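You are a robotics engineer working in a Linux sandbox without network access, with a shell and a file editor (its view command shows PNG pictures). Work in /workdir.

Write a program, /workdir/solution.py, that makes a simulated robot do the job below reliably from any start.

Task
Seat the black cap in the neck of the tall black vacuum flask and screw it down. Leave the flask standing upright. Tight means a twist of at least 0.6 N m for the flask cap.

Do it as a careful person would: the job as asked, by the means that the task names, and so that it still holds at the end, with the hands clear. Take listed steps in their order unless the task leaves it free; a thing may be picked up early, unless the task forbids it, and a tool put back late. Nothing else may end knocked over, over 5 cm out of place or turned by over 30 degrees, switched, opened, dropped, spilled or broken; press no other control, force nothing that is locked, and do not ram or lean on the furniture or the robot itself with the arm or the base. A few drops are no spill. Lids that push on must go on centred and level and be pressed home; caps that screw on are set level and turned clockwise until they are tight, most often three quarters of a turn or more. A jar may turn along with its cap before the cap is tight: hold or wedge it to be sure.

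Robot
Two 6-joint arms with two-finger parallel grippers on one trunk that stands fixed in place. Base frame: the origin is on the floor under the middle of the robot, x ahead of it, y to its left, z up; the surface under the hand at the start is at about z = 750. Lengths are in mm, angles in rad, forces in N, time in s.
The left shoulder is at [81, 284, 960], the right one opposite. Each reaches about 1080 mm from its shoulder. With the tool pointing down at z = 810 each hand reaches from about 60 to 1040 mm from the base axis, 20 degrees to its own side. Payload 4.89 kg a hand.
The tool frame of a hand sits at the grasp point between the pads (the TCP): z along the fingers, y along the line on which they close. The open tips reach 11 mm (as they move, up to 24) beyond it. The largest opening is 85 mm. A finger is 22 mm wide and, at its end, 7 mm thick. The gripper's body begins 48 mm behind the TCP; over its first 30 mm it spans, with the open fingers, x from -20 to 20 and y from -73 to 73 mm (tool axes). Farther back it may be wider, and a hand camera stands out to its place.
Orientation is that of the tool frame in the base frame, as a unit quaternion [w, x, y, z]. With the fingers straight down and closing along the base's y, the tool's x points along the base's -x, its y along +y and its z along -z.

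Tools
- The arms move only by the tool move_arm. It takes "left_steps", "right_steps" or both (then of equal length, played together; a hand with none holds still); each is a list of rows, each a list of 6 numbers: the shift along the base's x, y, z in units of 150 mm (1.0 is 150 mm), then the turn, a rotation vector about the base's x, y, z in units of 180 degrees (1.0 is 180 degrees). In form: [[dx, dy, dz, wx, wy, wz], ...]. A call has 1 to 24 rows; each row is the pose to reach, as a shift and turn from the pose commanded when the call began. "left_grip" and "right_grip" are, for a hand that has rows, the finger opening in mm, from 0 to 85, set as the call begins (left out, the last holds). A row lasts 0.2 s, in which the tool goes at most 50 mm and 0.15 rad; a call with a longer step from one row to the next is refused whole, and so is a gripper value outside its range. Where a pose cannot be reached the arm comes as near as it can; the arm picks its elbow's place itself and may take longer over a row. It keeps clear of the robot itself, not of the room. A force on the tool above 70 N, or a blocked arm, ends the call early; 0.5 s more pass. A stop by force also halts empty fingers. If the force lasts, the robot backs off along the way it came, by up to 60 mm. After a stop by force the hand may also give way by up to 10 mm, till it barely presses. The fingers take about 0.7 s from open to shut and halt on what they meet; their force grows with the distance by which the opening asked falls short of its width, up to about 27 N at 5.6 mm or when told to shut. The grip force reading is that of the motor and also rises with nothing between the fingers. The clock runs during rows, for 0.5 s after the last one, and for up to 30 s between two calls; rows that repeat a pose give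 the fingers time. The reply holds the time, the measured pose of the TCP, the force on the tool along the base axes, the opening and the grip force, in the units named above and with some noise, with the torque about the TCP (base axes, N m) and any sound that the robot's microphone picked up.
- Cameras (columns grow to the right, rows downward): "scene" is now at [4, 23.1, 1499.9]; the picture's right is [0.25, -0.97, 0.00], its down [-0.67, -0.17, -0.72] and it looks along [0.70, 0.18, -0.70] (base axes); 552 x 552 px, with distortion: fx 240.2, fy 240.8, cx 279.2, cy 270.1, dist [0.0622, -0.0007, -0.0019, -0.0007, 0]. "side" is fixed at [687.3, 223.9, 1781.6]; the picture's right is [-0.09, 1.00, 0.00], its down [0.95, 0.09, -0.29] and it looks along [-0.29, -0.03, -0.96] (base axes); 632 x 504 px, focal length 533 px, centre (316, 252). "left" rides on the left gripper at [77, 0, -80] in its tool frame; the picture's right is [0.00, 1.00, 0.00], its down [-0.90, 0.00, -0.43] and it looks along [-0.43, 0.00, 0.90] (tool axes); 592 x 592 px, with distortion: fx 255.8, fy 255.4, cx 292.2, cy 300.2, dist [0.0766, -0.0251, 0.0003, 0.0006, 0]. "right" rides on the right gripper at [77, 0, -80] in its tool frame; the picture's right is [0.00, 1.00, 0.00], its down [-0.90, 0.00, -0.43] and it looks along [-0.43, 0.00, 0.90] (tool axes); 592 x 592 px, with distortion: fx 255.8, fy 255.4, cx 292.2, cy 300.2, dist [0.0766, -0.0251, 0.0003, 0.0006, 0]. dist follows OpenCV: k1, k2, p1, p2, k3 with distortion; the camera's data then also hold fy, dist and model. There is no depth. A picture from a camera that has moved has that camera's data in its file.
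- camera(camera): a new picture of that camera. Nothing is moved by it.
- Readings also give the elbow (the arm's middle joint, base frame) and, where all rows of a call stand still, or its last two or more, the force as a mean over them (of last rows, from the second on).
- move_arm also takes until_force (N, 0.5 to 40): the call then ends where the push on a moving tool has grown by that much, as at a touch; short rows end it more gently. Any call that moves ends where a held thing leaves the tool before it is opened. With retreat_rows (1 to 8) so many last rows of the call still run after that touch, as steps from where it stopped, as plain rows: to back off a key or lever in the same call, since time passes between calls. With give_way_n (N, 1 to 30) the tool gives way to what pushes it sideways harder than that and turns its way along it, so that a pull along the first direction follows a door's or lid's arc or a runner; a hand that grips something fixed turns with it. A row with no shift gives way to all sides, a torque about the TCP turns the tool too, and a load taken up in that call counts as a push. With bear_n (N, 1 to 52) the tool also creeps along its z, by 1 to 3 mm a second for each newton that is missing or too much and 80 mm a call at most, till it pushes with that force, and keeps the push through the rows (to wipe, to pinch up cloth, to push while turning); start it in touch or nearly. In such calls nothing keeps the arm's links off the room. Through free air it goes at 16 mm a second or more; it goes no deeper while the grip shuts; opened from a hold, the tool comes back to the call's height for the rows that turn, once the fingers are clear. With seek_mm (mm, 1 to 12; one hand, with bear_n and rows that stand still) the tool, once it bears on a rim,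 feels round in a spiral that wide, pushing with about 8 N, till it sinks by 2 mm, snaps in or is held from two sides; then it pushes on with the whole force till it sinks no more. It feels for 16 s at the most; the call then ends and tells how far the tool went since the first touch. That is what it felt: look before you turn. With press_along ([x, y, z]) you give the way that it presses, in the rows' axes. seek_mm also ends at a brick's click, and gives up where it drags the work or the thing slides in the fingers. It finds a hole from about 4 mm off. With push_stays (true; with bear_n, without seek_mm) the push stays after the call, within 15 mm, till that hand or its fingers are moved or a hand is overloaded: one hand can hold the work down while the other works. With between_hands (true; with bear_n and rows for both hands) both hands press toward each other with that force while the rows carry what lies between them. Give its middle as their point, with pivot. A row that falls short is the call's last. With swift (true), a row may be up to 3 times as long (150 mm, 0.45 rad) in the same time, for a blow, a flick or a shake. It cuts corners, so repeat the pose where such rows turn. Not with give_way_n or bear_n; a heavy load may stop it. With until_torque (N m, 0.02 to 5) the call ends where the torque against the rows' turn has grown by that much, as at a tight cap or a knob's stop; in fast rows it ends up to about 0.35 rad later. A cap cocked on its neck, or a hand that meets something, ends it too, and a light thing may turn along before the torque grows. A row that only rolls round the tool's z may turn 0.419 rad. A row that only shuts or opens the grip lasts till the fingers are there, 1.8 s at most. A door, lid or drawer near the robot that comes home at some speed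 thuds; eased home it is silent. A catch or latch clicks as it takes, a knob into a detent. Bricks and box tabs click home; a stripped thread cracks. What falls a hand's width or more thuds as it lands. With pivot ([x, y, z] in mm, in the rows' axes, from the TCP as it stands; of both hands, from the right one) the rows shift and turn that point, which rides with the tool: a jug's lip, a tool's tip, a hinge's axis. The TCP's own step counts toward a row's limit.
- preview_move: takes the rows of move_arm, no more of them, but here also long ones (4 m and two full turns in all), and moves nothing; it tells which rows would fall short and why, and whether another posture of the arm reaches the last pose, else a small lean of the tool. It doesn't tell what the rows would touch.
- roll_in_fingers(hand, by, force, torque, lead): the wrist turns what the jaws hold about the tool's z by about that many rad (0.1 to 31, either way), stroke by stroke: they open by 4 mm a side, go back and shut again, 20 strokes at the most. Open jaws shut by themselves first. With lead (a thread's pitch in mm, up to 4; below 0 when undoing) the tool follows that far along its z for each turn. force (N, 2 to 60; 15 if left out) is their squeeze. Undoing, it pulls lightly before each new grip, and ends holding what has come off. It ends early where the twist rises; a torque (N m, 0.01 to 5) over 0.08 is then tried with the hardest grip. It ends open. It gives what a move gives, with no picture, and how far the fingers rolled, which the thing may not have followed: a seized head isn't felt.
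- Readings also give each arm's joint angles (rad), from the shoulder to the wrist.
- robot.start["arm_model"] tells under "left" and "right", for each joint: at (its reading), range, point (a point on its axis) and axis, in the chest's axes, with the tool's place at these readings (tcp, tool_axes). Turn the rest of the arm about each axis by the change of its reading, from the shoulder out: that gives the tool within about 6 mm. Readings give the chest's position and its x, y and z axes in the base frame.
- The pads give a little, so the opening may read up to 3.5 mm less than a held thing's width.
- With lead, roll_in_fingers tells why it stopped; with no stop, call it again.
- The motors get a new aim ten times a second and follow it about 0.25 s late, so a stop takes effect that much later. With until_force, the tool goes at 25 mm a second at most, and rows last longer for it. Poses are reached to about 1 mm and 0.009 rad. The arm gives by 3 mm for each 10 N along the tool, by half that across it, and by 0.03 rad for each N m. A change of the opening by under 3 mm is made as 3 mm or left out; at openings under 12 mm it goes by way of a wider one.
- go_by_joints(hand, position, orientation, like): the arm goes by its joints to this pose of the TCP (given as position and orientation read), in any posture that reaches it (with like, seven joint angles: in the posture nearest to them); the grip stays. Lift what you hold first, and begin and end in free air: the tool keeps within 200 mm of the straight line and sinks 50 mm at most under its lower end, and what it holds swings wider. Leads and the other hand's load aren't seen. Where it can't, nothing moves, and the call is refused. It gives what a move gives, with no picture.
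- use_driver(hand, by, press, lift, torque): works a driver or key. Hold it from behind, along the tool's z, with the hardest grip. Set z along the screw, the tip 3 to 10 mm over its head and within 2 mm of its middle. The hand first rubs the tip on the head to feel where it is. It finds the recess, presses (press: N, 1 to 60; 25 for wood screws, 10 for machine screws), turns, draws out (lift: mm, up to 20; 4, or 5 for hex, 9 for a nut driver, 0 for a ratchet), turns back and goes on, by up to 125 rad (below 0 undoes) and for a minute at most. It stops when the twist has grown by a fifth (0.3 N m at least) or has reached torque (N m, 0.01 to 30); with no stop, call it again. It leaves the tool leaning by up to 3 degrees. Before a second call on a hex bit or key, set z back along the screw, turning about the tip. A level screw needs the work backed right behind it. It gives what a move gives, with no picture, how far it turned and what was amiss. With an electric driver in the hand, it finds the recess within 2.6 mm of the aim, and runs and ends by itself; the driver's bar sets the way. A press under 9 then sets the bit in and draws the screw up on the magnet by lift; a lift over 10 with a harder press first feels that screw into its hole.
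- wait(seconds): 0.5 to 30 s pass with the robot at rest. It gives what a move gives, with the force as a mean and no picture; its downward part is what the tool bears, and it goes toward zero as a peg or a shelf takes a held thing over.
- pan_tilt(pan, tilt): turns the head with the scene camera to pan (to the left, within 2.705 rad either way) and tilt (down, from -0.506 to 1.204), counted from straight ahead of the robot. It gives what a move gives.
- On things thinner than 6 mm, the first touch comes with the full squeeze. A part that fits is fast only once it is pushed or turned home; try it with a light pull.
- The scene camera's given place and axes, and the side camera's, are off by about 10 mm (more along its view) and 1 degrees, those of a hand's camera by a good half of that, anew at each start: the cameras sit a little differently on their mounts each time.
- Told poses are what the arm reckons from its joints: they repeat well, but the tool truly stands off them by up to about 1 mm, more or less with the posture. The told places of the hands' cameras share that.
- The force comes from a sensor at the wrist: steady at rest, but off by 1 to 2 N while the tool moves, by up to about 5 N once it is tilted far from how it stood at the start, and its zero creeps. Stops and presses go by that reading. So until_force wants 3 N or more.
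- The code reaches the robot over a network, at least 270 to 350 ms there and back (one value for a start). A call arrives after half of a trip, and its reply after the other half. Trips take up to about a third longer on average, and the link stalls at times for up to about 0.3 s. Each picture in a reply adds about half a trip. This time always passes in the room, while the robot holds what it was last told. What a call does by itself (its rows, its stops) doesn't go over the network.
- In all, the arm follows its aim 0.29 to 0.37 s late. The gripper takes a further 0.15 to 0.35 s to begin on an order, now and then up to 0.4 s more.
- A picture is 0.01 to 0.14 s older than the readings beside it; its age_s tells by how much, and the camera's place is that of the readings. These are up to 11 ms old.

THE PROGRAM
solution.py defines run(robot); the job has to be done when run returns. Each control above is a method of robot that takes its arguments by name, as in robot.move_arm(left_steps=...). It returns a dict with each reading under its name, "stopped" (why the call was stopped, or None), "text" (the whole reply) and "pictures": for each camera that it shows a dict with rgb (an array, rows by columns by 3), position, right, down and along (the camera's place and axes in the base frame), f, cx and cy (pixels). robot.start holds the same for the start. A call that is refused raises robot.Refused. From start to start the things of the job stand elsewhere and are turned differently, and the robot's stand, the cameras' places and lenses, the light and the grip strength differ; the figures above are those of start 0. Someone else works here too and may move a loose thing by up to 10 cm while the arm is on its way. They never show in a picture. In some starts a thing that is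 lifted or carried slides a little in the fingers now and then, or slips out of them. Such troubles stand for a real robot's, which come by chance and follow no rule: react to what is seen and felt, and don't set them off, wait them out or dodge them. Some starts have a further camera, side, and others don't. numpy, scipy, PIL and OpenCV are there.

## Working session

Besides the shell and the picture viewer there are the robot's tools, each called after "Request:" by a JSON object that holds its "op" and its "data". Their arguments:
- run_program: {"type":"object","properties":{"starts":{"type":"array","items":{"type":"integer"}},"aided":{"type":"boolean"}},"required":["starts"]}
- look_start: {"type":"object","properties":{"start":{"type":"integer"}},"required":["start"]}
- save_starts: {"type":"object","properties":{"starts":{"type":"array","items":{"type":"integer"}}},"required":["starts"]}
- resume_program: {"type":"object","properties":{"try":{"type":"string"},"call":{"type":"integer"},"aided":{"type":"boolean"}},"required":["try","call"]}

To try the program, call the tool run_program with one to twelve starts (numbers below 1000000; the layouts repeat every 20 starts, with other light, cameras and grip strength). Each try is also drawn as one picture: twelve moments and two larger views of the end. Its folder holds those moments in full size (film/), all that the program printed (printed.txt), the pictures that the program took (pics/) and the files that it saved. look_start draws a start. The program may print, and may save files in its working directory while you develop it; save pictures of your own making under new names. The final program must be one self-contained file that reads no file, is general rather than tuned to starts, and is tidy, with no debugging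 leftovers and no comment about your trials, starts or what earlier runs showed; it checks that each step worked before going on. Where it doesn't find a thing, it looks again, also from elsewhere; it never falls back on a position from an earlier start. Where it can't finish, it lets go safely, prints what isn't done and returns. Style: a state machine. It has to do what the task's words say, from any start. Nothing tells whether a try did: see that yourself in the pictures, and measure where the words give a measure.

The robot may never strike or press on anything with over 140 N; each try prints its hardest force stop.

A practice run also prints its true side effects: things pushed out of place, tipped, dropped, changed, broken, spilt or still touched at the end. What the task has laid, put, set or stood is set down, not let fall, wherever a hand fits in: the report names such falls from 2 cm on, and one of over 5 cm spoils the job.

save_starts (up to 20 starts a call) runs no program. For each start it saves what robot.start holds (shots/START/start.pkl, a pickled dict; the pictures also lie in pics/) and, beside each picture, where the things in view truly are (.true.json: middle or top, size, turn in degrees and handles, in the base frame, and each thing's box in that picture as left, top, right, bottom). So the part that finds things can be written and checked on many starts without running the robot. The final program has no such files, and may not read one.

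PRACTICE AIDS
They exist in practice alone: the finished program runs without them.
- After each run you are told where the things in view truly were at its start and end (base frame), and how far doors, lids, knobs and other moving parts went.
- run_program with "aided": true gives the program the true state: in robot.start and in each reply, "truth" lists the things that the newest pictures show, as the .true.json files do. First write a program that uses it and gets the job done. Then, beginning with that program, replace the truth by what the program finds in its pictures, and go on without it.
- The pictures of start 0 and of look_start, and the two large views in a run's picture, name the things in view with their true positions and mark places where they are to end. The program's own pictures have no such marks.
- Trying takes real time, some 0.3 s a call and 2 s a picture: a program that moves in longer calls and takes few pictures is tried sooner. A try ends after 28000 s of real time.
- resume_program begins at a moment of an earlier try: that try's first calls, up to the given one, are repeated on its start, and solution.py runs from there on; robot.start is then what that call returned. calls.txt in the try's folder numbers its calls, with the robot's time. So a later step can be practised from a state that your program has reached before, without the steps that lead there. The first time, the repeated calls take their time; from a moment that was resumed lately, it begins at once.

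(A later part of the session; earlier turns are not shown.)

```bash
cd /workdir && cat src/20_plan.py
```

```text
# ---------------------------------------------------------------- planning

Roles = namedtuple("Roles", "turner holder lean taking")
Stance = namedtuple("Stance", "heading seat_yaw first_yaw last_yaw")


def bearing(model, place):
    """The heading of a tool that points down at a place, its wrist roll centred."""
    return -model.side * model.joints(Pose(at_height(place, RIM_Z), tool_axes(0)), False)[0]


def grip_point(cap):
    point = cap.foot + (SKIRT_HEIGHT if cap.tilt else GRIP_HEIGHT) * cap.axis
    return at_height(point, max(point[2], DESK_Z + GRIP_HEIGHT))


def way_up(pose):
    return [shifted(pose, rise * UP) for rise in np.linspace(0, LIFT, 7)]


def neck_pose(flask, yaw, lean, rise=0.0):
    """The pose that holds the cap's lower edge so far above the flask's rim."""
    return Pose(at_height(flask, RIM_Z + GRIP_HEIGHT + rise), tool_axes(yaw, lean))


def hold_pose(flask, heading, back=0.0, z=HOLD_ENTRY_Z):
    R = tool_axes(heading, np.pi / 2)
    return Pose(at_height(flask, z) - back * R[:, 2], R)


def mouth_view(flask, R, seen_at=MOUTH_VIEW):
    """The pose with axes R that has the flask's mouth at a given place in the tool frame."""
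    return Pose(at_height(flask, RIM_Z) - R @ np.array(seen_at, float), R)


def plan_grasp(model, room, cap, lean, yaws=None):
    """The best of some poses from which the fingers close across the cap's skirt; its clearance."""
    ahead = bearing(model, cap.place)
    options = []
    for yaw in ahead + np.radians(np.arange(-150, 151, 10)) if yaws is None else yaws:
        pose = Pose(grip_point(cap), tool_axes(yaw, lean))
        free = room.least_clearance(model, way_up(pose))
        options.append((min(free, 45) - 3 * abs(wrap(yaw, ahead) - ahead), pose, free))
    return max(options, key=lambda option: option[0])[1:]


def plan_putting(model, room, home, flask, lean):
    """A pose of this lean in which the cap is set down near its first place, or None."""
    spots = sorted(grid(home, 80, 80), key=lambda spot: norm(spot - home))
    for spot in spots:
        if norm((spot - flask)[:2]) > 150:
            pose, free = plan_grasp(model, room, Cap(*spot[:2]), lean)
            if free > 20:
                return pose
    return None


def plan_transfer(model, room, cap, home, flask):
    """Poses to take the cap and to set it down within reach, as upright as can be; or None."""
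    leans = np.radians([35, 18, 0, -18, -35, -52, -66])
    puttings = {lean: plan_putting(model, room, home, flask, lean) for lean in leans}
    options = []
    for lean, way in product(leans[:5], (-1, 1)):
        yaws = None if cap.level else [cap.azimuth + (way < 0) * np.pi]
        taking, free = plan_grasp(model, room, cap, lean, yaws)
        for last_lean, putting in puttings.items():
            if putting and free > 5:
                tilt_left = abs(way * cap.tilt - (last_lean - lean))
                effort = max(tilt_left, 0.3 * bool(cap.tilt)) + 0.2 * (abs(lean) + abs(last_lean))
                options.append((effort - min(free, 30) / 100, taking, putting))
    return min(options, key=lambda option: option[0])[1:] if options else None


def longest_run(numbers):
    runs = np.split(np.array(numbers, int), np.flatnonzero(np.diff(numbers) > 1) + 1)
    return max(runs, key=len)


def plan_stance(turner, holder, room, flask, lean):
    """Where the holder stands and through which yaws the turner can work, or None."""
    yaws = bearing(turner, flask) + np.radians(np.arange(120, -121, -10))
    turning, looking = {}, set()
    for k, yaw in enumerate(yaws):
        poses = [neck_pose(flask, yaw, lean, rise) for rise in (-SEAT_DEPTH - 5, 30)]
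        if room.least_clearance(turner, poses) > 15:
            turning[k] = turner.balls(turner.joints(poses[0]), fingers=False)
            if room.least_clearance(turner, [mouth_view(flask, poses[0].R)]) > 15:
                looking.add(k)
    best, best_score = None, -np.inf
    for heading in bearing(holder, flask) + np.radians(np.arange(-110, 111, 10)):
        poses = [hold_pose(flask, heading, back) for back in (STANDBY, STANDBY / 2, 0)]
        poses.append(hold_pose(flask, heading, z=HOLD_ENTRY_Z - 25))
        free = room.least_clearance(holder, poses)
        if free < 15:
            continue
        joints = [holder.joints(pose) for pose in poses]
        holding = np.vstack([holder.balls(q, fingers=False) for q in joints])
        arc = longest_run([k for k, balls in turning.items() if gap(balls, holding) > 25])
        seats = [k for k in arc if k in looking]
        arm = np.vstack(holder.parts(joints[2])[:2])
        if len(arc) >= 5 and seats and gap(arm, flask_balls(flask)) > 25:
            score = min(free, 50) + 4 * min(len(arc), 19) + 20 * np.sin(joints[2][4])
            if score > best_score:
                best, best_score = Stance(heading, *yaws[[seats[0], arc[0], arc[-1]]]), score
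    return best


def plan_roles(hands, room, cap, flask):
    """Which hand turns the upright cap, how it leans to reach and how it grasps; or None."""
    for lean in np.radians([0, 14, 26, 36]):
        options = []
        for turner, holder in (hands, hands[::-1]):
            taking, free = plan_grasp(turner.model, room.plus(flask_balls(flask)), cap, lean)
            stance = free > 8 and plan_stance(turner.model, holder.model, room, flask, lean)
            if stance:
                reach = max(norm((place - turner.model.base)[:2]) for place in (cap.place, flask))
                arc = min(stance.first_yaw - stance.last_yaw, 2.0)
                score = min(free, 35) + 30 * arc - 0.1 * reach + 20 * (turner.mount is not None)
                options.append((score, Roles(turner, holder, lean, taking)))
        if options:
            return max(options, key=lambda option: option[0])[1]
    return None


def plan_views(model, room, flask, wishes):
    """Reachable poses for views of the mouth, each wished as a turn and a place in the tool frame."""
    room, ahead = room.plus(flask_balls(flask)), bearing(model, flask)
    views = []
    for swing, seen_at in wishes:
        for lean, share in product(np.radians([0, 12, 24, 36]), (1.0, 0.7)):
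            pose = mouth_view(flask, tool_axes(ahead, lean) @ turn(-swing * share * UP), seen_at)
            if pose.p[2] > RIM_Z + 45 and room.least_clearance(model, [pose]) > 20:
                views.append(pose)
                break
    return views


def plan_lookouts(model, room, flask, place):
    """Up to three poses high above the desk that show a place on it from different sides."""
    column, options = flask_balls(flask), []
    spots = grid(at_height(place, TRAVEL_Z), 360, 90)
    for spot in spots[spots[:, 0] > 300]:
        for lean in np.radians([0, 20, 35]):
            pose = Pose(spot, tool_axes(bearing(model, spot), lean))
            camera = spot + pose.R @ CAMERA_AT
            ray = unit(place - camera) @ pose.R
            if (ray[2] > 0.85 and ray[0] < 0.2 and gap(capsule(camera, place, 30, 25), column) > 0
                    and room.plus(column).least_clearance(model, [pose]) > 25):
                options.append(pose)
                break
    chosen = sorted(options, key=lambda pose: norm(pose.p - place))[:1]
    while options and len(chosen) < 3:
        chosen.append(max(options, key=lambda pose: min(norm(pose.p - other.p) for other in chosen)
                          - norm(pose.p - place)))
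    return chosen[::-1]


def joint_path(model, waypoints):
    """Joint angles along straight legs in joint space, close enough together for rows."""
    path = []
    for a, b in zip(waypoints, waypoints[1:]):
        probes = [model.pose(a + (b - a) * k / 8) for k in range(9)]
        stride = max(max(norm(n.p - m.p) / 42, norm(rotvec_between(m.R, n.R)) / 0.125)
                     for m, n in zip(probes, probes[1:]))
        count = int(np.ceil(max(8 * stride, abs(b - a).max() / 0.2, 1)))
        path += [a + (b - a) * k / count for k in range(1, count + 1)]
    return path


def plan_route(model, room, start, goal):
    """A clear path between two postures, by way of others if need be; or None."""
    ends = [(q, room.clearance(model, q) - 3) for q in (start, goal)]
    floor = min(model.pose(start).p[2], model.pose(goal).p[2]) - 12

    def fits(q):
        need = min(30, *(free + 20 * norm(q - end) for end, free in ends))
        return model.pose(q).p[2] > floor and room.clearance(model, q) >= need

    def joins(branch, q):
        return fits((branch[-1] + q) / 2) and all(map(fits, joint_path(model, [branch[-1], q])))

    def branch_to(tree, q):
        nearest = min(tree, key=lambda branch: norm(branch[-1] - q))
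        return next((branch for branch in (tree[0], nearest)[:len(tree)] if joins(branch, q)), None)

    if joins([start], goal):
        return joint_path(model, [start, goal])
    trees, chance = ([[start]], [[goal]]), np.random.default_rng(0)
    for spread in np.linspace(0.05, 0.6, 800):
        via = start + (goal - start) * chance.random(6) + spread * chance.normal(size=6)
        via = np.clip(via, model.low, model.high)
        if fits(via):
            branches = [branch_to(tree, via) for tree in trees]
            if all(branches):
                return joint_path(model, branches[0] + [via] + branches[1][::-1])
            for tree, branch in zip(trees, branches):
                if branch:
                    tree.append(branch + [via])
    return None


def plan_parking(model, room, start, sweep):
    """A path to the nearest posture that is clear of the other arm's sweep, or None."""
    spots = product(range(300, 560, 60), range(120, 480, 70), range(1200, 1560, 80))
    postures = [model.joints(Pose(np.array([x, model.side * y, z], float), tool_axes(0)))
                for x, y, z in spots]
    for q in sorted((q for q in postures if q is not None), key=lambda q: norm(q - start)):
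        if gap(model.balls(q), sweep) > 70 and room.clearance(model, q) > 40:
            path = plan_route(model, room, start, q)
            if path:
                return path
    return None
```

```bash
cd /workdir && cat src/30_vision.py
```

```text
# ---------------------------------------------------------------- seeing

class View:
    """A picture's brightness with its camera's geometry."""

    def __init__(self, picture, mount=None):
        self.told = Pose(np.array(picture["position"], float),
                         np.column_stack([picture[axis] for axis in ("right", "down", "along")]))
        self.focus = np.array([picture["f"], picture.get("fy", picture["f"])])
        self.middle = np.array([picture["cx"], picture["cy"]])
        self.distortion = picture.get("dist", np.zeros(5))
        self.shade = np.sqrt(cv2.GaussianBlur(np.float32(picture["rgb"]), (0, 0), 0.7).max(axis=2) + 4)
        self.screened = np.zeros(self.shade.shape, np.uint8)
        self.remount(np.zeros(6) if mount is None else mount)

    def remount(self, mount):
        """Correct the told place by a shift (mm) and a turn (mrad) in the camera's axes."""
        self.place = self.told.p + self.told.R @ mount[:3]
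        self.axes = self.told.R @ turn(mount[3:] / 1000)

    def project(self, points):
        local = (points - self.place) @ self.axes
        depth = np.maximum(local[..., 2], 1.0)
        x, y = np.clip(local[..., 0] / depth, -1.6, 1.6), np.clip(local[..., 1] / depth, -1.6, 1.6)
        k1, k2, p1, p2, k3 = self.distortion
        r2 = np.minimum(x * x + y * y, 2.6)
        gain = 1 + r2 * (k1 + r2 * (k2 + r2 * k3))
        return self.middle + self.focus * np.stack(
            [x * gain + 2 * p1 * x * y + p2 * (r2 + 2 * x * x),
             y * gain + p1 * (r2 + 2 * y * y) + 2 * p2 * x * y], axis=-1)

    def sample(self, pixels):
        """The shade at some pixels; nan beyond the picture."""
        return map_coordinates(self.shade, [pixels[..., 1], pixels[..., 0]], order=1, cval=np.nan)

    def screen(self, balls):
        """Note what these balls hide."""
        for *centre, radius in balls:
            ray = centre - self.place
            if ray @ self.axes[:, 2] > 0 and norm(ray) > 1.5 * radius:
                rim = self.project(centre + radius * spokes(unit(ray), 12))
                cv2.fillConvexPoly(self.screened, np.int32(np.round(rim)), 1)

    def hides(self, points):
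        pixels = self.project(points)
        return map_coordinates(self.screened, [pixels[..., 1], pixels[..., 0]], order=0, cval=1) > 0


def find_edges(view, points, outward, reach):
    """Near each point of an outline, the pixel where the shade changes most, lighter outside first.

    Gives these pixels, the outline's normals in the picture and how clear each edge is.
    """
    pixels = view.project(points)
    normals = unit(view.project(points + 0.1 * outward) - pixels)
    steps = np.arange(-reach - 1, reach + 1.01, 0.25)
    shades = view.sample(pixels[:, None] + steps[:, None] * normals[:, None])
    rise, steps = np.nan_to_num(shades[:, 8:] - shades[:, :-8]), steps[4:-4]
    rise = np.maximum(rise, -0.5 * rise)
    peak = np.argmax(np.sqrt(rise) * np.exp(-0.5 * (steps / reach) ** 2), axis=1)
    height = rise[np.arange(len(peak)), peak]
    weights = np.maximum(rise - 0.7 * height[:, None], 0) * (abs(steps - steps[peak, None]) <= 1.5) + 1e-9
    offsets = weights @ steps / weights.sum(axis=1)
    return pixels + offsets[:, None] * normals, normals, np.clip(height / 1.5, 0, 1)


def fit_outline(views, outline, guess, reaches=(3, 2, 2), firmness=0.01):
    """Adjust the numbers of outline(numbers, view) till it lies on the edges in the views.

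    Gives the numbers and, for each view, the share of the outline that found its edge.
    """
    def misses(numbers):
        return [np.sum((view.project(outline(numbers, view)[0]) - pixels) * normals, axis=1)
                for view, (pixels, normals, _) in zip(views, edges)]

    def residuals(numbers):
        weighted = [clear * miss for miss, (_, _, clear) in zip(misses(numbers), edges)]
        return np.concatenate(weighted + [firmness * (numbers - guess)])

    numbers = guess = np.array(guess, float)
    for reach in reaches:
        edges = [find_edges(view, *outline(numbers, view), reach) for view in views]
        numbers = least_squares(residuals, numbers, loss="cauchy", f_scale=reach / 5, max_nfev=15).x
    return numbers, np.array([np.mean((abs(miss) < 1) & (clear > 0.3))
                              for miss, (_, _, clear) in zip(misses(numbers), edges)])


def contrast(view, inner, outer):
    """How much lighter the outer points are than their inner partners, from -1 to 1; nan if unseen."""
    return np.tanh(np.log(view.sample(view.project(outer)) / view.sample(view.project(inner))) / 0.25)


def flask_signs(view, places):
    """For each place on the desk, part by part, whether a dark column of the flask's size shows."""
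    heights = np.array([50, 95, 140, 185, 230, 280.0])
    radii = np.interp(heights, *FLASK_OUTLINE.T[::-1])[:, None]
    across = unit(np.cross(places - view.place, UP))[:, None]
    away = np.cross(UP, across)
    spine = places[:, None] + heights[:, None] * UP
    sides = np.minimum(*[contrast(view, spine + (radii - 12) * side, spine + (radii + 12) * side)
                         for side in (across, -across)])
    ends = spine[:, [0, -1]]
    beyond = ends + np.array([[-50], [25]]) * UP + np.array([[-62], [48]]) * away
    signs = np.hstack([sides, contrast(view, ends, beyond)])
    overhead = norm((places - view.place)[:, :2], axis=1, keepdims=True) < 130
    return np.where(overhead | view.hides(np.hstack([spine, ends])), np.nan, signs)


def cap_signs(view, places):
    """For each place on the desk, direction by direction, whether a dark blob of the cap's size shows."""
    centres = (places + CAP_MIDDLE * UP)[:, None]
    outward = spokes(unit(centres[:, 0] - view.place), 12)
    rays = contrast(view, centres + 20 * outward, centres + 40 * outward)
    return np.where(view.hides(centres), np.nan, np.minimum(rays[:, :6], rays[:, 6:]))


def search(views, signs, centre, span):
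    """The places on the desk that the views together speak for most, best first, with their scores."""
    places = grid(at_height(centre, DESK_Z), span, 8.0)
    side = int(np.sqrt(len(places)))
    total, seen = np.zeros((side, side)), np.full((side, side), 0.4)
    for view in views:
        evidence = signs(view, places).reshape(side, side, -1)
        share = gaussian_filter(np.isfinite(evidence).mean(axis=2), 1.5)
        ranked = np.sort(np.nan_to_num(evidence), axis=2)
        likeness = ranked @ np.linspace(2, 0, ranked.shape[2]) / ranked.shape[2]
        total += np.minimum(share, gaussian_filter(maximum_filter(likeness, 5), 1.5))
        seen += share
    scores = total / seen
    peaks = np.flatnonzero(scores == maximum_filter(scores, 15))
    return sorted(((scores.flat[k], places[k]) for k in peaks), key=lambda peak: -peak[0])


def mouth_outline(place):
    outward = spokes(UP, 72)
    return at_height(place, RIM_Z) + MOUTH_RADIUS * outward, outward


def find_mouth(view, near, span):
    """The middle of the flask's black mouth within span of a guess, or None."""
    def rays(centres, margin):
        outward = spokes(UP, 24)
        return np.nan_to_num(contrast(view, centres + (MOUTH_RADIUS - margin) * outward,
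                                      centres + (MOUTH_RADIUS + margin) * outward))

    place = at_height(near, RIM_Z)
    for span, margin in ((span, 3.0), (4, 1.0)):
        places = grid(place, span, 0.7 * margin)
        place = places[np.argmax(rays(places[:, None], margin).mean(axis=1))]
    place = at_height(fit_outline([view], lambda trial, _: mouth_outline(trial), place[:2])[0], RIM_Z)
    return place if np.mean(rays(place, 3.0) > 0.5) > 0.75 else None


def fit_mount(views, mouths):
    """How a hand camera truly sits and where the mouth is, from views of it; None if they disagree."""
    def outline(numbers, view):
        view.remount(numbers[:6])
        return mouth_outline(numbers[6:])

    def misses(numbers):
        return np.concatenate([view.project(outline(numbers, view)[0].mean(axis=0)) - pixel
                               for view, pixel in zip(views, pixels)] + [numbers[:6] / 30])

    pixels = [view.project(mouth) for view, mouth in zip(views, mouths)]
    guess = least_squares(misses, np.append(np.zeros(6), np.mean(mouths, axis=0)[:2])).x
    numbers, shares = fit_outline(views, outline, guess, firmness=0.1)
    return (numbers[:6], at_height(numbers[6:], RIM_Z)) if shares.min() > 0.55 else None


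def cap_outline(foot, axis, view):
    """Evenly spaced points on the cap's outline as a view sees it, with the outward directions."""
    sight = unit(foot + CAP_MIDDLE * axis - view.place)
    outward = spokes(sight, 144)
    for _ in range(3):
        along = outward @ axis
        across = outward - np.outer(along, axis)
        reaches = np.column_stack([norm(across, axis=1), along]) @ CAP_OUTLINE.T
        radii, heights = CAP_OUTLINE[np.argmax(reaches, axis=1)].T
        corners = foot + radii[:, None] * unit(across) + np.outer(heights, axis)
        rays = unit(corners - view.place)
        outward = unit(outward - np.sum(outward * rays, axis=1, keepdims=True) * rays)
    corners = np.vstack([corners, corners[:1]])
    way = np.append(0, np.cumsum(norm(np.cross(np.diff(corners, axis=0), rays), axis=1)))
    points = np.column_stack([np.interp(np.arange(72) / 72 * way[-1], way, part) for part in corners.T])
    return points, unit(np.cross(np.roll(points, -1, axis=0) - np.roll(points, 1, axis=0), points - view.place))


def sharpness(view, points, outward, width):
    """How clear an edge lies under each of some outlines, from 0 to 1."""
    rise = view.sample(view.project(points + width * outward)) - view.sample(view.project(points - width * outward))
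    return np.nan_to_num(np.tanh(np.maximum(rise, -0.5 * rise) / 1.5)).mean(axis=-1)


def find_held_cap(view, pose):
    """The middle of the lower edge of the upright cap between the fingers, or None."""
    def outline(foot, view):
        points, outward = cap_outline(foot, UP, view)
        return points[free], outward[free]

    foot, sideways = pose.p - GRIP_HEIGHT * UP, pose.R[:, 1]
    free = abs(cap_outline(foot, UP, view)[1] @ sideways) < 0.85
    shifts = np.outer(np.arange(-10, 10.1, 0.7), np.cross(UP, sideways))
    trials = []
    for rise, side in product(np.arange(-22, 9), (-1, 0, 1)):
        middle = foot + rise * UP + side * sideways
        points, outward = outline(middle, view)
        scores = sharpness(view, points + shifts[:, None], outward, 0.8)
        trials.append((scores.max(), middle + shifts[np.argmax(scores)]))
    foot, (share,) = fit_outline([view], outline, max(trials, key=lambda trial: trial[0])[1])
    return foot if share > 0.45 else None


def slide_cap(views, cap, span, width):
    """The cap shifted by up to span to where its outline is clearest; how clear that is."""
    shifts, outlines = grid(np.zeros(3), span, 0.8 * width), [cap_outline(cap.foot, cap.axis, v) for v in views]
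    scores = np.mean([sharpness(view, points + shifts[:, None], outward, width)
                      for view, (points, outward) in zip(views, outlines)], axis=0)
    return scores.max(), Cap(*(cap.place + shifts[np.argmax(scores)])[:2], *cap[2:])


def fit_cap(views, cap, free):
    """The cap with some of its numbers adjusted to the edges in the views; how clear its outline is."""
    def outline(numbers, view):
        trial = cap._replace(**dict(zip(free, numbers)))
        return cap_outline(trial.foot, trial.axis, view)

    numbers, _ = fit_outline(views, outline, [getattr(cap, name) for name in free], reaches=(2.5, 1.5))
    return (np.mean([sharpness(view, *outline(numbers, view), 1.2) for view in views]),
            cap._replace(**dict(zip(free, numbers))))


def follow_cap(view, cap):
    """The cap as a nearer view shows it, or None if it has been moved or turned over."""
    cap = slide_cap([view], slide_cap([view], cap, 18, 3.0)[1], 3, 1.2)[1]
    clearness, cap = fit_cap([view], cap, ("x", "y") if cap.level else ("x", "y", "azimuth"))
    return cap if clearness > 0.5 else None


def find_cap(views, near):
    """The cap near a place on the desk, at rest in any way or else leaning on something; or None."""
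    near = max(slide_cap(views, Cap(*near[:2], tilt), 40, 4.0) for tilt in (0.0, np.pi))[1]
    fits = []
    for tilt in (*CAP_RESTS, np.radians(35)):
        cap = near._replace(tilt=tilt)
        azimuths = [0.0] if cap.level else np.arange(12) * np.pi / 6
        cap = max(slide_cap(views, cap._replace(azimuth=way), 12, 2.0) for way in azimuths)[1]
        free = ("x", "y") if cap.level else ("x", "y", "azimuth") if tilt in CAP_RESTS else Cap._fields
        clearness, cap = fit_cap(views, cap, free)
        fits.append((clearness - 0.03 * (len(free) - 2) ** 2, cap))
    if DEBUG: print(*['%3.0f:%.2f'%(np.degrees(c.tilt),s) for s,c in fits],end=' ')
    clearness, cap = max(fits)
    darkness = np.nanmean([cap_signs(view, cap.place[None]) for view in views])
    if DEBUG: print('dark %.2f'%darkness,end=' ')
    return cap if clearness > 0.5 and darkness > 0.2 else None
DEBUG=0
```

```bash
cd /workdir && cat src/40_hand.py
```

```text
# ---------------------------------------------------------------- the robot

class Link:
    """The robot and its newest readings."""

    def __init__(self, robot):
        self.robot, self.reading = robot, robot.start

    def call(self, control, **arguments):
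        try:
            self.reading = getattr(self.robot, control)(**arguments)
        except self.robot.Refused as refusal:
            raise Trouble(f"{control} was refused: {refusal}") from refusal
        return self.reading["stopped"]

    def picture(self, name):
        return self.robot.camera(camera=name)["pictures"][name]


class Hand:
    """One arm with its gripper, wrist sensor and camera."""

    def __init__(self, link, name):
        self.link, self.name = link, name
        self.model = ArmModel(name, link.reading["arm_model"][name], link.reading["chest position"])
        self.camera_at = (link.picture(name)["position"] - self.pose.p) @ self.pose.R
        self.mount = None       # how the camera truly sits against its told place, once measured

    def read(self, what):
        return np.array(self.link.reading[f"{self.name}_{what}"], float)

    @property
    def pose(self):
        axes = Rotation.from_quat(np.roll(self.read("orientation"), -1)).as_matrix()
        return Pose(self.read("position"), axes)

    @property
    def joints(self):
        return np.delete(self.read("joint angles"), 2)

    @property
    def balls(self):
        return self.model.balls(self.joints)

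    @property
    def width(self):
        return float(self.read("grip_width"))

    @property
    def yaw(self):
        """The heading of a tool whose fingers close level."""
        x, y, _ = self.pose.R[:, 1]
        return np.arctan2(-x, y)

    @property
    def holds_cap(self):
        return abs(self.width - CAP_WIDTH) < 4 and self.read("grip_force") > 8

    def look(self):
        picture, (p, R) = self.link.picture(self.name), self.pose
        return View(dict(picture, position=p + R @ self.camera_at), self.mount)

    def load(self):
        """Force and torque on the tool, at rest."""
        self.link.call("wait", seconds=0.5)
        return self.read("contact_force"), self.read("wrist_torque")

    def twist(self):
        return np.mean([self.load()[1][2] for _ in range(4)])

    def follow(self, poses, grip=None, rest=1, **options):
        """Pass through the poses, then rest for some rows; the reason of a stop, or None."""
        origin, poses = self.pose, poses + poses[-1:] * rest
        if grip is not None:
            options[f"{self.name}_grip"] = grip
        for first in range(0, len(poses), 24):
            chunk = poses[first:first + 24]
            options[f"{self.name}_steps"] = [
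                [*((p - origin.p) / 150).tolist(), *(rotvec_between(origin.R, R) / np.pi).tolist()]
                for p, R in chunk]
            stopped = self.link.call("move_arm", **options)
            if stopped:
                return stopped
            origin = chunk[-1]
        return None

    def move(self, goal, step=42.0, **options):
        return self.follow(line(self.pose, goal, step), **options)

    def shift(self, by, step=42.0, **options):
        return self.move(shifted(self.pose, by), step, **options)

    def reach(self, goal, step=42.0, within=0.3):
        """A move through free air that is corrected until the reading agrees."""
        for _ in range(3):
            stopped = self.move(goal, step, rest=2)
            if stopped:
                raise Trouble(f"the {self.name} hand was stopped: {stopped}")
            if norm(self.pose.p - goal.p) < within:
                break
        if norm(self.pose.p - goal.p) > 3:
            raise Trouble(f"the {self.name} hand fell short of its goal")

    def creep(self, goal):
        """A slow move that should meet nothing."""
        if self.move(goal, step=20, until_force=7):
            raise Trouble(f"the {self.name} hand was stopped on its way")

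    def traverse(self, path):
        stopped = self.follow([self.model.pose(q) for q in path], rest=2)
        if stopped:
            raise Trouble(f"the {self.name} hand was stopped: {stopped}")
        if norm(self.pose.p - self.model.pose(path[-1]).p) > 15:
            raise Trouble(f"the {self.name} hand fell short of its goal")

    def grip(self, opening):
        self.follow([self.pose], grip=opening, rest=0)

    def grip_cap(self):
        self.grip(0)
        if not self.holds_cap:
            raise Trouble(f"the fingers closed to {self.width:.0f} mm, not on the cap")
```

```bash
cd /workdir && cat src/50_job.py
```

```text
# ---------------------------------------------------------------- the job

class Job:
    """The state machine: each state does one step, checks it and returns the next state."""

    def __init__(self, robot):
        self.link = Link(robot)
        self.hands = [Hand(self.link, name) for name in ("left", "right")]
        self.fixed_cameras = [name for name in ("scene", "side") if name in robot.start["pictures"]]
        self.room = OPEN_AIR
        self.flask = None               # the middle of its mouth
        self.leads = []                 # places where the cap may be, the likeliest first
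        self.cap = self.home = None     # how it lies on the desk; where it was first found
        self.turner = self.holder = self.lean = self.stance = None
        self.taking = self.putting = None       # poses to lift the cap and to set it down
        self.cap_offset = None          # from the TCP to the held cap's lower edge
        self.turned = 0.0
        self.misses = 0                 # tries to seat the cap since it was picked up
        self.seated = self.holding = self.tight = self.done = False

    # ---- shared steps

    def look_around(self, hands):
        views = [View(self.link.picture(name)) for name in self.fixed_cameras] + [hand.look() for hand in hands]
        for view, hand in product(views, self.hands):
            view.screen(hand.balls)
        return views

    def spot_parts(self, views, doubt):
        """Take the flask's rough place and leads for the cap from some views, if the flask stands out."""
        (best, flask), (second, _) = search(views, flask_signs, *WORK_AREA)[:2]
        if best < 0.5 - doubt or best - second < 0.2 - doubt:
            return False
        self.flask, self.room = at_height(flask, RIM_Z), self.room.widened(flask)
        for view in views:
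            view.screen(flask_balls(flask) + [0, 0, 0, 25])
        peaks = search(views, cap_signs, *WORK_AREA)[:4]
        self.leads = [place for score, place in peaks if score > 0.4 - doubt]
        return True

    def travel(self, hand, goal, then=(), room=None):
        """Take a hand to a pose; the other one first leaves the way and the poses that come then."""
        other, model = self.hands[hand is self.hands[0]], hand.model
        room = room or self.room.plus(flask_balls(self.flask))
        stays = other.holds_cap or self.holding
        joints = model.joints(goal)
        path = joints is not None and plan_route(model, room.plus(other.balls) if stays else room,
                                                 hand.joints, joints)
        if not path:
            raise Trouble(f"there is no clear way for the {hand.name} hand")
        postures = [hand.joints] + path + [model.joints(pose, strict=False) for pose in then]
        sweep = np.vstack([model.balls(q) for q in postures])
        if not stays and gap(other.balls, sweep) < 35:
            parking = plan_parking(other.model, room.plus(hand.balls), other.joints, sweep)
            if not parking:
                raise Trouble(f"the {other.name} hand cannot leave the way")
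            other.traverse(parking)
        hand.traverse(path)

    def hover(self, pose):
        """Take the turner high above a pose on the desk."""
        self.travel(self.turner, way_up(pose)[-1], way_up(pose))

    def rise(self, hand):
        """Straight up, till the hand and what it holds are above the flask."""
        p, R = hand.pose
        if p[2] < TRAVEL_Z - 5:
            stopped = hand.move(Pose(at_height(p, TRAVEL_Z), R), rest=2)
            if stopped:
                raise Trouble(f"the {hand.name} hand was stopped: {stopped}")

    def spot_mouth(self):
        """Look for the mouth from so high up that it is found even if the flask was moved."""
        for pose in plan_views(self.turner.model, self.room, self.flask, [(0, (70, 0, 190)), (0.8, (100, 0, 150))]):
            self.travel(self.turner, pose)
            mouth = find_mouth(self.turner.look(), self.flask, 135)
            if mouth is not None:
                self.flask, self.room = mouth, self.room.widened(mouth)
                return True
        return False

    def pick_up(self):
        """Go down on the cap with a look at each halt, grip it by its skirt and lift it."""
        turner, goal = self.turner, self.taking
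        self.hover(goal)
        for rise in (130, 60):
            turner.creep(shifted(goal, rise * UP))
            cap, share = fit_cap([turner.look()], self.cap, 20)
            if share < 0.45:
                raise Trouble("the cap no longer lies under the hand")
            swing = turn((cap.azimuth - self.cap.azimuth) * UP)
            self.cap, goal = cap, Pose(grip_point(cap), swing @ goal.R)
        turner.reach(shifted(goal, 60 * UP), within=0.6)
        turner.creep(goal)
        turner.grip_cap()
        self.rise(turner)

    def set_down(self):
        """Lower the held cap till it touches the desk, and leave it there."""
        self.rise(self.turner)
        self.hover(self.putting)
        self.turner.creep(shifted(self.putting, 45 * UP))
        self.turner.move(shifted(self.putting, -14 * UP), step=4, until_force=4)
        self.turner.grip(OPEN)
        self.turner.creep(shifted(self.turner.pose, 60 * UP))
        self.rise(self.turner)

    def regrip(self, yaw):
        """Take the seated cap anew at a yaw; gives the twist read with no load."""
        turner, stance = self.turner, self.stance
        depth = SEAT_DEPTH + THREAD_LEAD * np.clip(self.turned / (2 * np.pi), 0, 1)
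        now = wrap(turner.yaw, (stance.first_yaw + stance.last_yaw) / 2)
        poses = [neck_pose(self.flask, way, self.lean, -depth)
                 for way in np.linspace(now, yaw, 2 + int(abs(yaw - now) / 0.13))]
        turner.grip(CAP_WIDTH + 14)
        turner.reach(poses[0], step=8, within=2)
        turner.follow(poses[1:])
        turner.reach(poses[-1], within=0.6)
        slack = turner.twist()
        turner.grip_cap()
        turner.shift(-1.5 * UP)
        return slack

    def spin(self, angle, step, **options):
        """Turn the gripped cap clockwise along its thread; gives how far, and the reason of a stop."""
        (p, R), yaw = self.turner.pose, self.turner.yaw
        poses = [Pose(p - THREAD_LEAD * way / (2 * np.pi) * UP, turn(-way * UP) @ R)
                 for way in np.linspace(0, angle, int(np.ceil(abs(angle) / step)) + 1)[1:]]
        stopped = self.turner.follow(poses, **options)
        if not self.turner.holds_cap:
            raise Trouble("the fingers lost the cap")
        turned = wrap(yaw - self.turner.yaw, angle / 2)
        self.turned += turned
        return turned, stopped

    def free_flask(self):
        """Take the holder away; the turner keeps the flask down while the fingers come free."""
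        turner, holder = self.turner, self.holder
        press = 6 * UP * turner.holds_cap
        turner.shift(-press, step=2)
        holder.grip(OPEN)
        for _ in range(12):
            holder.shift(4 * UP, rest=2)
            if holder.pose.p[2] > HOLD_ENTRY_Z - 6 and holder.load()[0][2] > -6:
                break
        else:
            raise Trouble("the holding hand does not come free")
        holder.reach(Pose(at_height(holder.pose.p, HOLD_ENTRY_Z), holder.pose.R), step=4, within=1)
        holder.creep(hold_pose(self.flask, self.stance.heading, STANDBY))
        self.holding = False
        turner.shift(press, step=2)

    def let_go(self):
        """Empty the hands and take them clear; a cap that is not on the flask goes back on the desk."""
        if self.holding:
            self.free_flask()
        if self.turner is None:
            return
        if self.turner.holds_cap and not self.seated:
            self.set_down()
        else:
            self.turner.grip(OPEN)
            if self.turner.pose.p[2] < TRAVEL_Z - 60:
                self.turner.creep(shifted(self.turner.pose, 55 * UP))
            self.rise(self.turner)

    # ---- states

    def survey(self):
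        """Find both parts roughly from where the cameras are."""
        found = self.spot_parts(self.look_around(self.hands), doubt=0.0)
        return self.pinpoint if found and self.leads else self.sweep

    def sweep(self):
        """Find both parts roughly from lookouts all over the desk."""
        views = []
        for x, y, yaw in LOOKOUTS:
            hand = self.hands[y < 0]
            self.link.call("pan_tilt", pan=float(np.arctan2(y, x)), tilt=0.85)
            self.travel(hand, Pose(np.array([x, y, 1230.0]), tool_axes(yaw)), room=OPEN_AIR)
            views += self.look_around([hand])
        if not self.spot_parts(views, doubt=0.15):
            raise Trouble("the flask is not to be seen")
        return self.pinpoint

    def pinpoint(self):
        """Find the flask's mouth with the camera of the hand that is to turn the cap."""
        if self.turner is None:
            guess = Cap(*(self.leads + [self.flask])[0][:2])
            roles = plan_roles(self.hands, self.room.widened(guess.place), guess, self.flask)
            self.turner = roles.turner if roles else self.hands[int(self.flask[1] < 0)]
        if self.spot_mouth():
            return self.calibrate if self.turner.mount is None else self.inspect
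        covered, self.misses = self.stance is not None and self.misses >= 0, -1
        return self.retake if covered else self.sweep

    def calibrate(self):
        """Look at the mouth from all round, to learn how the turner's camera sits."""
        poses, views, mouths = plan_views(self.turner.model, self.room, self.flask, MOUNT_VIEWS), [], []
        for pose in poses:
            self.travel(self.turner, pose, poses)
            view = self.turner.look()
            mouth = find_mouth(view, self.flask, 25)
            if mouth is not None:
                views.append(view)
                mouths.append(mouth)
        found = len(views) >= 5 and fit_mount(views, mouths)
        if not found:
            raise Trouble("the pictures of the mouth do not agree")
        self.turner.mount, self.flask = found
        return self.inspect

    def inspect(self):
        """Look at the leads from several sides, to learn where and how the cap lies."""
        for lead in self.leads:
            views = []
            for pose in plan_lookouts(self.turner.model, self.room, self.flask, lead):
                self.travel(self.turner, pose)
                views.append(self.turner.look())
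            self.cap = find_cap(views, lead) if views else None
            if self.cap:
                break
        else:
            return self.sweep
        if self.home is None:
            self.home, self.room = self.cap.place, self.room.widened(self.cap.place)
        self.leads = [self.cap.place]
        return self.assign_hands

    def assign_hands(self):
        """Choose the turner, or else a hand that first stands the cap up within its reach.

        A cap that has rolled away may lie against something, so the hands try to keep on its near side.
        """
        for space in (35, 110):
            room = self.room.widened(self.cap.place, space, space, space)
            roles = not self.cap.tilt and plan_roles(self.hands, room, self.cap, self.flask)
            if roles:
                self.turner, self.holder, self.lean, self.taking = roles
                self.room, self.putting = room, self.taking
                return self.pinpoint if self.turner.mount is None else self.grasp
            for hand in sorted(self.hands, key=lambda hand: hand is not self.turner):
                poses = plan_transfer(hand.model, room.plus(flask_balls(self.flask)), self.cap, self.home, self.flask)
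                if poses:
                    self.room, self.turner, (self.taking, self.putting) = room, hand, poses
                    return self.pinpoint if hand.mount is None else self.transfer
        raise Trouble("the cap is out of reach")

    def transfer(self):
        """Set the cap down near its first place, tipped toward upright."""
        self.pick_up()
        self.set_down()
        self.leads = [at_height(self.putting.p, DESK_Z)]
        return self.inspect

    def grasp(self):
        self.pick_up()
        self.misses = 0
        return self.aim

    def retake(self):
        """Grip the cap where it lies on the flask."""
        pose = neck_pose(self.flask, self.stance.seat_yaw, self.lean, -SEAT_DEPTH)
        self.travel(self.turner, shifted(pose, 75 * UP), [pose])
        self.turner.creep(pose)
        self.turner.grip_cap()
        if self.seated:
            return self.hold
        self.rise(self.turner)
        return self.aim

    def aim(self):
        """Carry the cap beside the mouth and measure both in one picture."""
        turner = self.turner
        stance = plan_stance(turner.model, self.holder.model, self.room, self.flask, self.lean)
        if stance is None:
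            raise Trouble("the hands find no room at the flask")
        self.stance, on_neck = stance, neck_pose(self.flask, stance.seat_yaw, self.lean, -SEAT_DEPTH)
        self.travel(turner, mouth_view(self.flask, on_neck.R), [on_neck])
        view = turner.look()
        foot, mouth = find_held_cap(view, turner.pose), find_mouth(view, self.flask, 20)
        if not turner.holds_cap or foot is None:
            raise Trouble("the cap is not held level")
        if mouth is None:
            if not self.spot_mouth():
                raise Trouble("the flask's mouth is not to be seen")
            return self.aim
        self.cap_offset = on_neck.R @ turner.pose.R.T @ (foot - turner.pose.p)
        moved, self.flask = norm(mouth - self.flask) > 8, mouth
        return self.aim if moved else self.seat

    def seat(self):
        """Lower the cap over the neck; where it lands on the rim, feel which way it has to go."""
        turner = self.turner
        on_rim = Pose(self.flask - self.cap_offset, tool_axes(self.stance.seat_yaw, self.lean))
        turner.reach(shifted(on_rim, 30 * UP), within=1)
        touched = turner.move(shifted(on_rim, 6 * UP), step=4, until_force=4)
        for _ in range(0 if touched else 6):
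            turner.reach(shifted(on_rim, 5 * UP))
            _, torque = turner.load()
            turner.move(shifted(on_rim, -(SEAT_DEPTH + 7) * UP), step=2, until_force=4)
            depth = on_rim.p[2] - turner.pose.p[2]
            if turner.holds_cap and abs(depth - SEAT_DEPTH) < 4:
                self.flask = at_height(turner.pose.p + self.cap_offset, RIM_Z)
                self.seated, self.turned = True, 0.0
                turner.shift(-1.5 * UP)
                return self.hold
            if not turner.holds_cap or abs(depth) > 4:
                break
            turner.shift(-3.5 * UP, step=1.5, rest=2)
            lever = np.cross(UP, turner.load()[1] - torque)
            turner.shift(7 * UP)
            on_rim = shifted(on_rim, 0.8 * unit(lever))
        self.misses += 1
        if not turner.holds_cap or self.misses > 1:
            raise Trouble("the cap did not go over the neck")
        self.rise(turner)
        return self.aim

    def hold(self):
        """Take the flask by its shoulder with the other hand and press it onto the desk."""
        holder, heading = self.holder, self.stance.heading
        self.travel(holder, hold_pose(self.flask, heading, STANDBY))
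        holder.reach(hold_pose(self.flask, heading, STANDBY), within=0.6)
        self.holding = True
        holder.creep(hold_pose(self.flask, heading))
        holder.move(hold_pose(self.flask, heading, z=HOLD_Z), step=3, until_force=7)
        holder.grip(0)
        if holder.width < 76:
            raise Trouble(f"the holding fingers closed to {holder.width:.0f} mm, not on the flask")
        holder.shift(-8 * UP, step=2)
        return self.screw

    def screw(self):
        """Turn the cap clockwise stroke by stroke, at the end in small steps, till it is tight."""
        stance, left, small_steps = self.stance, 0.0, None
        while self.turned < 4 * np.pi:
            if left < 0.05:
                slack, left = self.regrip(stance.first_yaw), stance.first_yaw - stance.last_yaw
            if small_steps is None:
                turned, stopped = self.spin(left, step=0.1, until_torque=0.2)
                small_steps = 0 if stopped else None
            else:
                turned, _ = self.spin(0.04, step=0.02)
                twist, small_steps = self.turner.twist() - slack, small_steps + 1
                if twist > 0.45 and self.turned < np.pi:
                    return self.unscrew
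                if twist >= TIGHT or (small_steps >= 48 and twist >= TIGHT_ENOUGH):
                    print(f"The cap turned by {np.degrees(self.turned):.0f} degrees and bore {twist:.2f} N m.")
                    self.tight = True
                    return self.release
                if small_steps >= 5 and twist < 0.12:
                    small_steps = None
                elif small_steps in (16, 24, 32):
                    self.holder.shift(-2.5 * UP)
            left -= turned
        raise Trouble("the cap turns without getting tight")

    def unscrew(self):
        """Back off a cap that jammed long before it was down, to seat it anew."""
        stance = self.stance
        for _ in range(6):
            self.regrip(stance.last_yaw)
            self.spin(-min(stance.first_yaw - stance.last_yaw, self.turned + 0.5), step=0.1)
            if self.turned < -0.3:
                break
        self.free_flask()
        self.seated = False
        raise Trouble("the cap jammed on the neck")

    def release(self):
        self.let_go()
        return self.check

    def check(self):
        """See that the flask stands as before, with the cap on its neck."""
        self.turner.reach(shifted(self.turner.pose, 30 * UP), within=3)
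        view = self.turner.look()
        outline = cap_outline(self.flask - (SEAT_DEPTH + THREAD_LEAD) * UP, UP, view)
        shifts = grid(np.zeros(3), 8, 1)[:, None]
        self.done = (sharpness(view, outline[0] + shifts, outline[1], 1.2).max() > 0.3
                     and find_mouth(view, self.flask, 10) is None)
        return None

    def recover(self):
        """After a trouble, empty the hands and let things come to rest, to begin again."""
        self.let_go()
        self.link.call("wait", seconds=3)
        return self.check if self.tight else self.retake if self.seated else self.survey

    def report(self):
        if self.done:
            return "Done: the cap is screwed tight and the flask stands upright."
        if self.tight:
            return "Not done: the cap was tightened, but the flask is not seen standing with it."
        if self.seated:
            return "Not done: the cap sits on the flask but is not tight."
        return "Not done: the cap is neither seated on the flask nor screwed down."


def run(robot):
    job = Job(robot)
    state, visits = job.survey, Counter()
    while state and visits[state] < MAX_VISITS:
        visits[state] += 1
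        try:
            state = state()
        except Trouble as trouble:
            print(f"{state.__name__}: {trouble}")
            state = job.recover
    if state:
        try:
            job.let_go()
        except Trouble as trouble:
            print(f"letting go: {trouble}")
    print(job.report())
```

```bash
cd /workdir && cat build.sh dev/harness.py dev/opt.py dev/drop.py dev/ed.py dev/load.py dev/tplan.py dev/brief.py dev/lay.py; ls runs | tail -20; ls shots | head -50 | tr '\n' ' '
```

```text
#!/bin/sh
# build.sh [dev files...]
cd /workdir; cat src/*.py "$@" > solution.py; python3 -c "import ast;ast.parse(open('/workdir/solution.py').read())"; wc -l solution.py


# ======== development harness
import pickle,sys,time
np.set_printoptions(precision=2,suppress=True,linewidth=220)
_run=run; TRUTH={}; LOG=[None]; JOB=[None]; STATE=['']; NPIC=[0]; SAVE=set()
def log(*a): print(*a,file=LOG[0],flush=True)
def note(r):
    for t in r.get('truth',[]): TRUTH[t['name']]=t
def tstr():
    return ' '.join(f"{k[:2] if k[0]=='v' else 'cap'} {TRUTH[k]['centre']} y{TRUTH[k]['yaw']} t{TRUTH[k]['tilt']}" for k in('vacuum flask','flask cap') if k in TRUTH)
def _call(self,control,_o=Link.call,**a):
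    st=_o(self,control,**a); r=self.reading; note(r)
    hs=[h for h in('left','right') if h+'_steps' in a] or ([JOB[0].turner.name] if JOB[0].turner else [])
    log(f"  {r['time_s']:6.1f} {control[:4]}",*[f"{h[0]} n{len(a.get(h+'_steps',[]))} {r[h+'_position']} w{r[h+'_grip_width']} g{r[h+'_grip_force']} F{r[h+'_contact_force']} T{r[h+'_wrist_torque']}" for h in hs],'STOP '+st[:60] if st else '')
    return st
Link.call=_call
def _picture(self,name):
    r=self.robot.camera(camera=name); note(r); j=JOB[0]
    if j and STATE[0] in SAVE:
        h={h.name:h for h in j.hands}.get(name)
        pickle.dump({'pic':r['pictures'][name],'truth':dict(TRUTH),'tcp':h and tuple(h.pose),'width':h and h.width,'mount':h and h.mount,'camera_at':h and h.camera_at,'balls':np.vstack([x.balls for x in j.hands])},open(f'{NPIC[0]:02d}_{STATE[0]}_{name}.pkl','wb'))
    log('  pic',NPIC[0],name,tstr()); NPIC[0]+=1
    return r['pictures'][name]
Link.picture=_picture
def _init(self,robot,_o=Job.__init__): note(robot.start); _o(self,robot); JOB[0]=self
Job.__init__=_init
SEQ=[]
def traced(f):
    def g(self):
        STATE[0]=f.__name__; SEQ.append(f.__name__[:4]); t=time.process_time(); log('STATE',f.__name__,tstr())
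        try: return f(self)
        except Trouble as e: log('TROUBLE',e); raise
        finally: log(f'  cpu {time.process_time()-t:.1f} flask',self.flask,'cap',self.cap and np.array([*self.cap[:2],*np.degrees(self.cap[2:])]),'leads',[tuple(int(c) for c in l[:2]) for l in self.leads],'off',self.cap_offset,'lean',self.lean,self.turner and self.turner.name,self.stance and np.degrees(self.stance),'turned',np.degrees(self.turned).round())
    g.__name__=f.__name__; return g
for n in 'survey sweep pinpoint assign_hands calibrate inspect transfer grasp aim seat hold screw unscrew release check recover retake'.split():
    if hasattr(Job,n): setattr(Job,n,traced(getattr(Job,n)))
def run(robot):
    LOG[0]=open('log.txt','w'); _run(robot)
    print(' '.join(SEQ),JOB[0].link.reading['time_s'],tstr())
SAVE.update(['aim','grasp','check','inspect'])
# ======== dev: drop the cap on purpose, several times, to practise finding and righting it
SAVE.update(['inspect','survey','sweep','transfer','grasp'])
MAX_VISITS=25
DROPS=[3]; RNG=[None]
def _grasp(self,_o=Job.grasp):
    nxt=_o(self); t=self.turner
    if RNG[0] is None: RNG[0]=np.random.default_rng(int(self.link.reading['time_s']*1000))
    r=RNG[0]
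    if DROPS[0]==0: print('END'); self.putting=self.taking; self.let_go(); return None
    DROPS[0]-=1
    for _ in range(50):
        p=at_height(self.home,DESK_Z+r.uniform(120,330))+[r.uniform(-60,60),r.uniform(-120,60),0]
        pose=Pose(p,tool_axes(r.uniform(-3,3),r.uniform(-1.5,1.5)))
        if norm((p-self.flask)[:2])>130 and self.room.plus(flask_balls(self.flask)).least_clearance(t.model,[pose,Pose(at_height(p,TRAVEL_Z),pose.R)])>25: break
    else: raise Trouble('no drop pose')
    self.travel(t,Pose(at_height(p,TRAVEL_Z),pose.R),[pose]); t.move(pose); t.grip(OPEN)
    self.link.call('wait',seconds=2); self.link.picture('scene'); print('dropped',tstr()[-45:])
    return self.recover
_grasp.__name__='grasp'; Job.grasp=_grasp
def sub(f,a,b,n=1):
    s=open(f).read(); assert a in s,(f,a); open(f,'w').write(s.replace(a,b,n))
def between(f,a,b,new):
    s=open(f).read(); i=s.index(a); j=s.index(b,i) if b else len(s); open(f,'w').write(s[:i]+new+s[j:])
H,A,P,V,D,J=['/workdir/src/'+n+'.py' for n in('00_head','10_arm','20_plan','30_vision','40_hand','50_job')]
import glob,pickle,time,sys
for f in sorted(glob.glob('/workdir/src/[0-4]*.py')): exec(compile(open(f).read(),f,'exec'))
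np.set_printoptions(precision=2,suppress=True,linewidth=220)
def L(f): return pickle.load(open(f,'rb'))
def draw(view,rgb,pts,centre,half=110,s=3,cols=((255,255,0),(255,0,0),(0,255,0),(0,255,255))):
    c=np.round(view.project(np.array(centre,float))).astype(int)
    im=cv2.copyMakeBorder((255*(rgb/255)**0.55).astype(np.uint8),600,600,600,600,0)
    im=im[600+c[1]-half:600+c[1]+half,600+c[0]-half:600+c[0]+half]
    im=np.ascontiguousarray(cv2.resize(im,None,fx=s,fy=s,interpolation=cv2.INTER_CUBIC))
    for P,col in zip(pts,cols):
        for u in (view.project(P)-c+half+0.5)*s-0.5: cv2.circle(im,tuple(int(v) for v in np.round(u)),1,col,-1)
    return im
def mosaic(n,ims,w):
    ims=list(ims)+[ims[0]*0]*(-len(ims)%w)
    cv2.imwrite(n,np.vstack([np.hstack(ims[i:i+w]) for i in range(0,len(ims),w)])[...,::-1])
def V(d,mount=None):
    P=Pose(*d['tcp']); return View(dict(d['pic'],position=P.p+P.R@[77,0,-80]),mount)
import sys
sys.path.insert(0,'/workdir/dev')
from load import *
from lay import *
class H: mount=None
def mk(s):
    d=L(f'/workdir/shots/{s}/start.pkl'); hands=[]
    for n in('left','right'):
        h=H();h.name=n;h.model=ArmModel(n,d['arm_model'][n],np.array(d['chest position']));h.q=np.delete(d[n+'_joint angles'],2);hands.append(h)
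    return hands
def mover(rm,notes):
    def travel(h,o,pose,then=(),fixed=False):
        goal=h.model.joints(pose)
        if goal is None: notes.append('UNREACH');return
        if fixed: path=plan_route(h.model,rm.plus(o.model.balls(o.q)),h.q,goal)
        else:
            path=plan_route(h.model,rm,h.q,goal)
            if path:
                sweep=np.vstack([h.model.balls(q) for q in [h.q]+path+[h.model.joints(p,False) for p in then]])
                if gap(o.model.balls(o.q),sweep)<35:
                    pk=plan_parking(o.model,rm.plus(h.model.balls(h.q)),o.q,sweep)
                    if pk is None: notes.append('NOPARK')
                    else: o.q=pk[-1];notes.append('p')
        if path is None: notes.append('NOROUTE')
        elif len(path)!=len(joint_path(h.model,[h.q,goal])): notes.append(f'via{len(path)}/{min(q[1] for q in path):.1f}')
        h.q=goal
    return travel
def trial(s,cap,fl,verbose=True):
    hands=mk(s); t=time.time(); fl=at_height(fl,RIM_Z); cap=Cap(*cap)
    room=OPEN_AIR.widened(FL[s]).widened(CP[s]).widened(fl).widened(cap.place,35,35,35)
    job=plan_roles(hands,room,cap,fl)
    if not job: print(s,cap.place[:2].round(),fl[:2].round(),'NO JOB');return
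    T,Hd=job.turner,job.holder
    st=plan_stance(T.model,Hd.model,room,fl,job.lean)
    views=plan_views(T.model,room,fl,MOUNT_VIEWS); looks=plan_lookouts(T.model,room,fl,cap.place)
    notes=[]; travel=mover(room.plus(flask_balls(fl)),notes)
    for v in views: travel(T,Hd,v,views)
    notes.append('|')
    for v in looks: travel(T,Hd,v,looks)
    notes.append('|')
    travel(T,Hd,way_up(job.taking)[-1],way_up(job.taking))
    travel(T,Hd,mouth_view(fl,tool_axes(st.seat_yaw,job.lean)),[neck_pose(fl,st.seat_yaw,job.lean,-20)])
    T.q=T.model.joints(neck_pose(fl,st.seat_yaw,job.lean,-17))
    notes.append('|')
    travel(Hd,T,hold_pose(fl,st.heading,STANDBY),fixed=True)
    if verbose or any(n.isupper() for n in notes) or len(views)<6 or len(looks)<3: print(s,cap.place[:2].round(),fl[:2].round(),T.name[0],'l%.0f'%np.degrees(job.lean),'fr%.0f'%room.plus(flask_balls(fl)).least_clearance(T.model,way_up(job.taking)),np.degrees(st).round(),len(views),[tuple(int(c) for c in (l.p-cap.place)[:2]) for l in looks],*notes,'%.1fs'%(time.time()-t))
if __name__=='__main__':
  if len(sys.argv)==1:
    for s in range(20): trial(s,CP[s],FL[s])
  else:
    rng=np.random.default_rng(int(sys.argv[1]))
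    for s in list(range(20))*3:
        a=rng.uniform(0,7);dv=100*np.array([np.cos(a),np.sin(a)])
        c,f=(CP[s]+dv,FL[s]) if rng.random()<0.4 else (CP[s],FL[s]+dv)
        if norm(c-f)>85: trial(s,c,f,False)
import sys,re
# states, troubles and the few lines before each trouble
f=sys.argv[1]; L=[l.rstrip() for l in open(f) if not l.startswith('  pic')]
lo,hi=(float(sys.argv[2]),float(sys.argv[3])) if len(sys.argv)>2 else (0,1e9)
t=0
for i,l in enumerate(L):
    m=re.match(r'\s+([\d.]+) (move|wait|pan_)',l)
    if m: t=float(m.group(1))
    if not lo<=t<=hi: continue
    short=lambda s:re.sub(r' T\[.*?\]','',s).replace('stopped in ','')[:150]
    if l.startswith('TROUBLE'):
        for k in L[max(0,i-2):i]: print(short(k))
        print(l[:80])
    elif l.startswith('STATE') and l.split()[1] in('assign_hands','recover','transfer','sweep'): print(t,l.split()[1],l[l.find('cap'):])
    elif l.startswith('  cpu') and i+1<len(L) and L[i+1].startswith(('STATE assign','STATE recover')): print('     est',l[l.find('] cap')+2:l.find(' off')],l[l.find('lean'):][:40])
import numpy as np
FL=np.array([(692,175),(439,17),(691,-197),(472,-5),(448,-127),(743,-252),(425,-176),(609,55),(704,-134),(525,-8),(609,4),(399,-130),(791,100),(781,-88),(685,-319),(521,-95),(778,-189),(856,-104),(589,-13),(553,-147)],float)
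CP=np.array([(550,170),(540,160),(600,125),(595,115),(610,175),(655,115),(610,125),(605,165),(460,175),(645,125),(605,115),(550,115),(600,170),(540,110),(645,115),(690,20),(595,110),(605,125),(645,175),(655,125)],float)
016_start61
016_start62
016_start63
016_start64
016_start65
016_start66
016_start67
016_start68
016_start69
017_start77
017_start84
018_start100
018_start101
018_start102
018_start103
019_start104
019_start105
019_start107
020_start104
021_start104
0 1 10 11 12 13 14 15 16 17 18 19 2 3 4 5 6 7 8 9 
```

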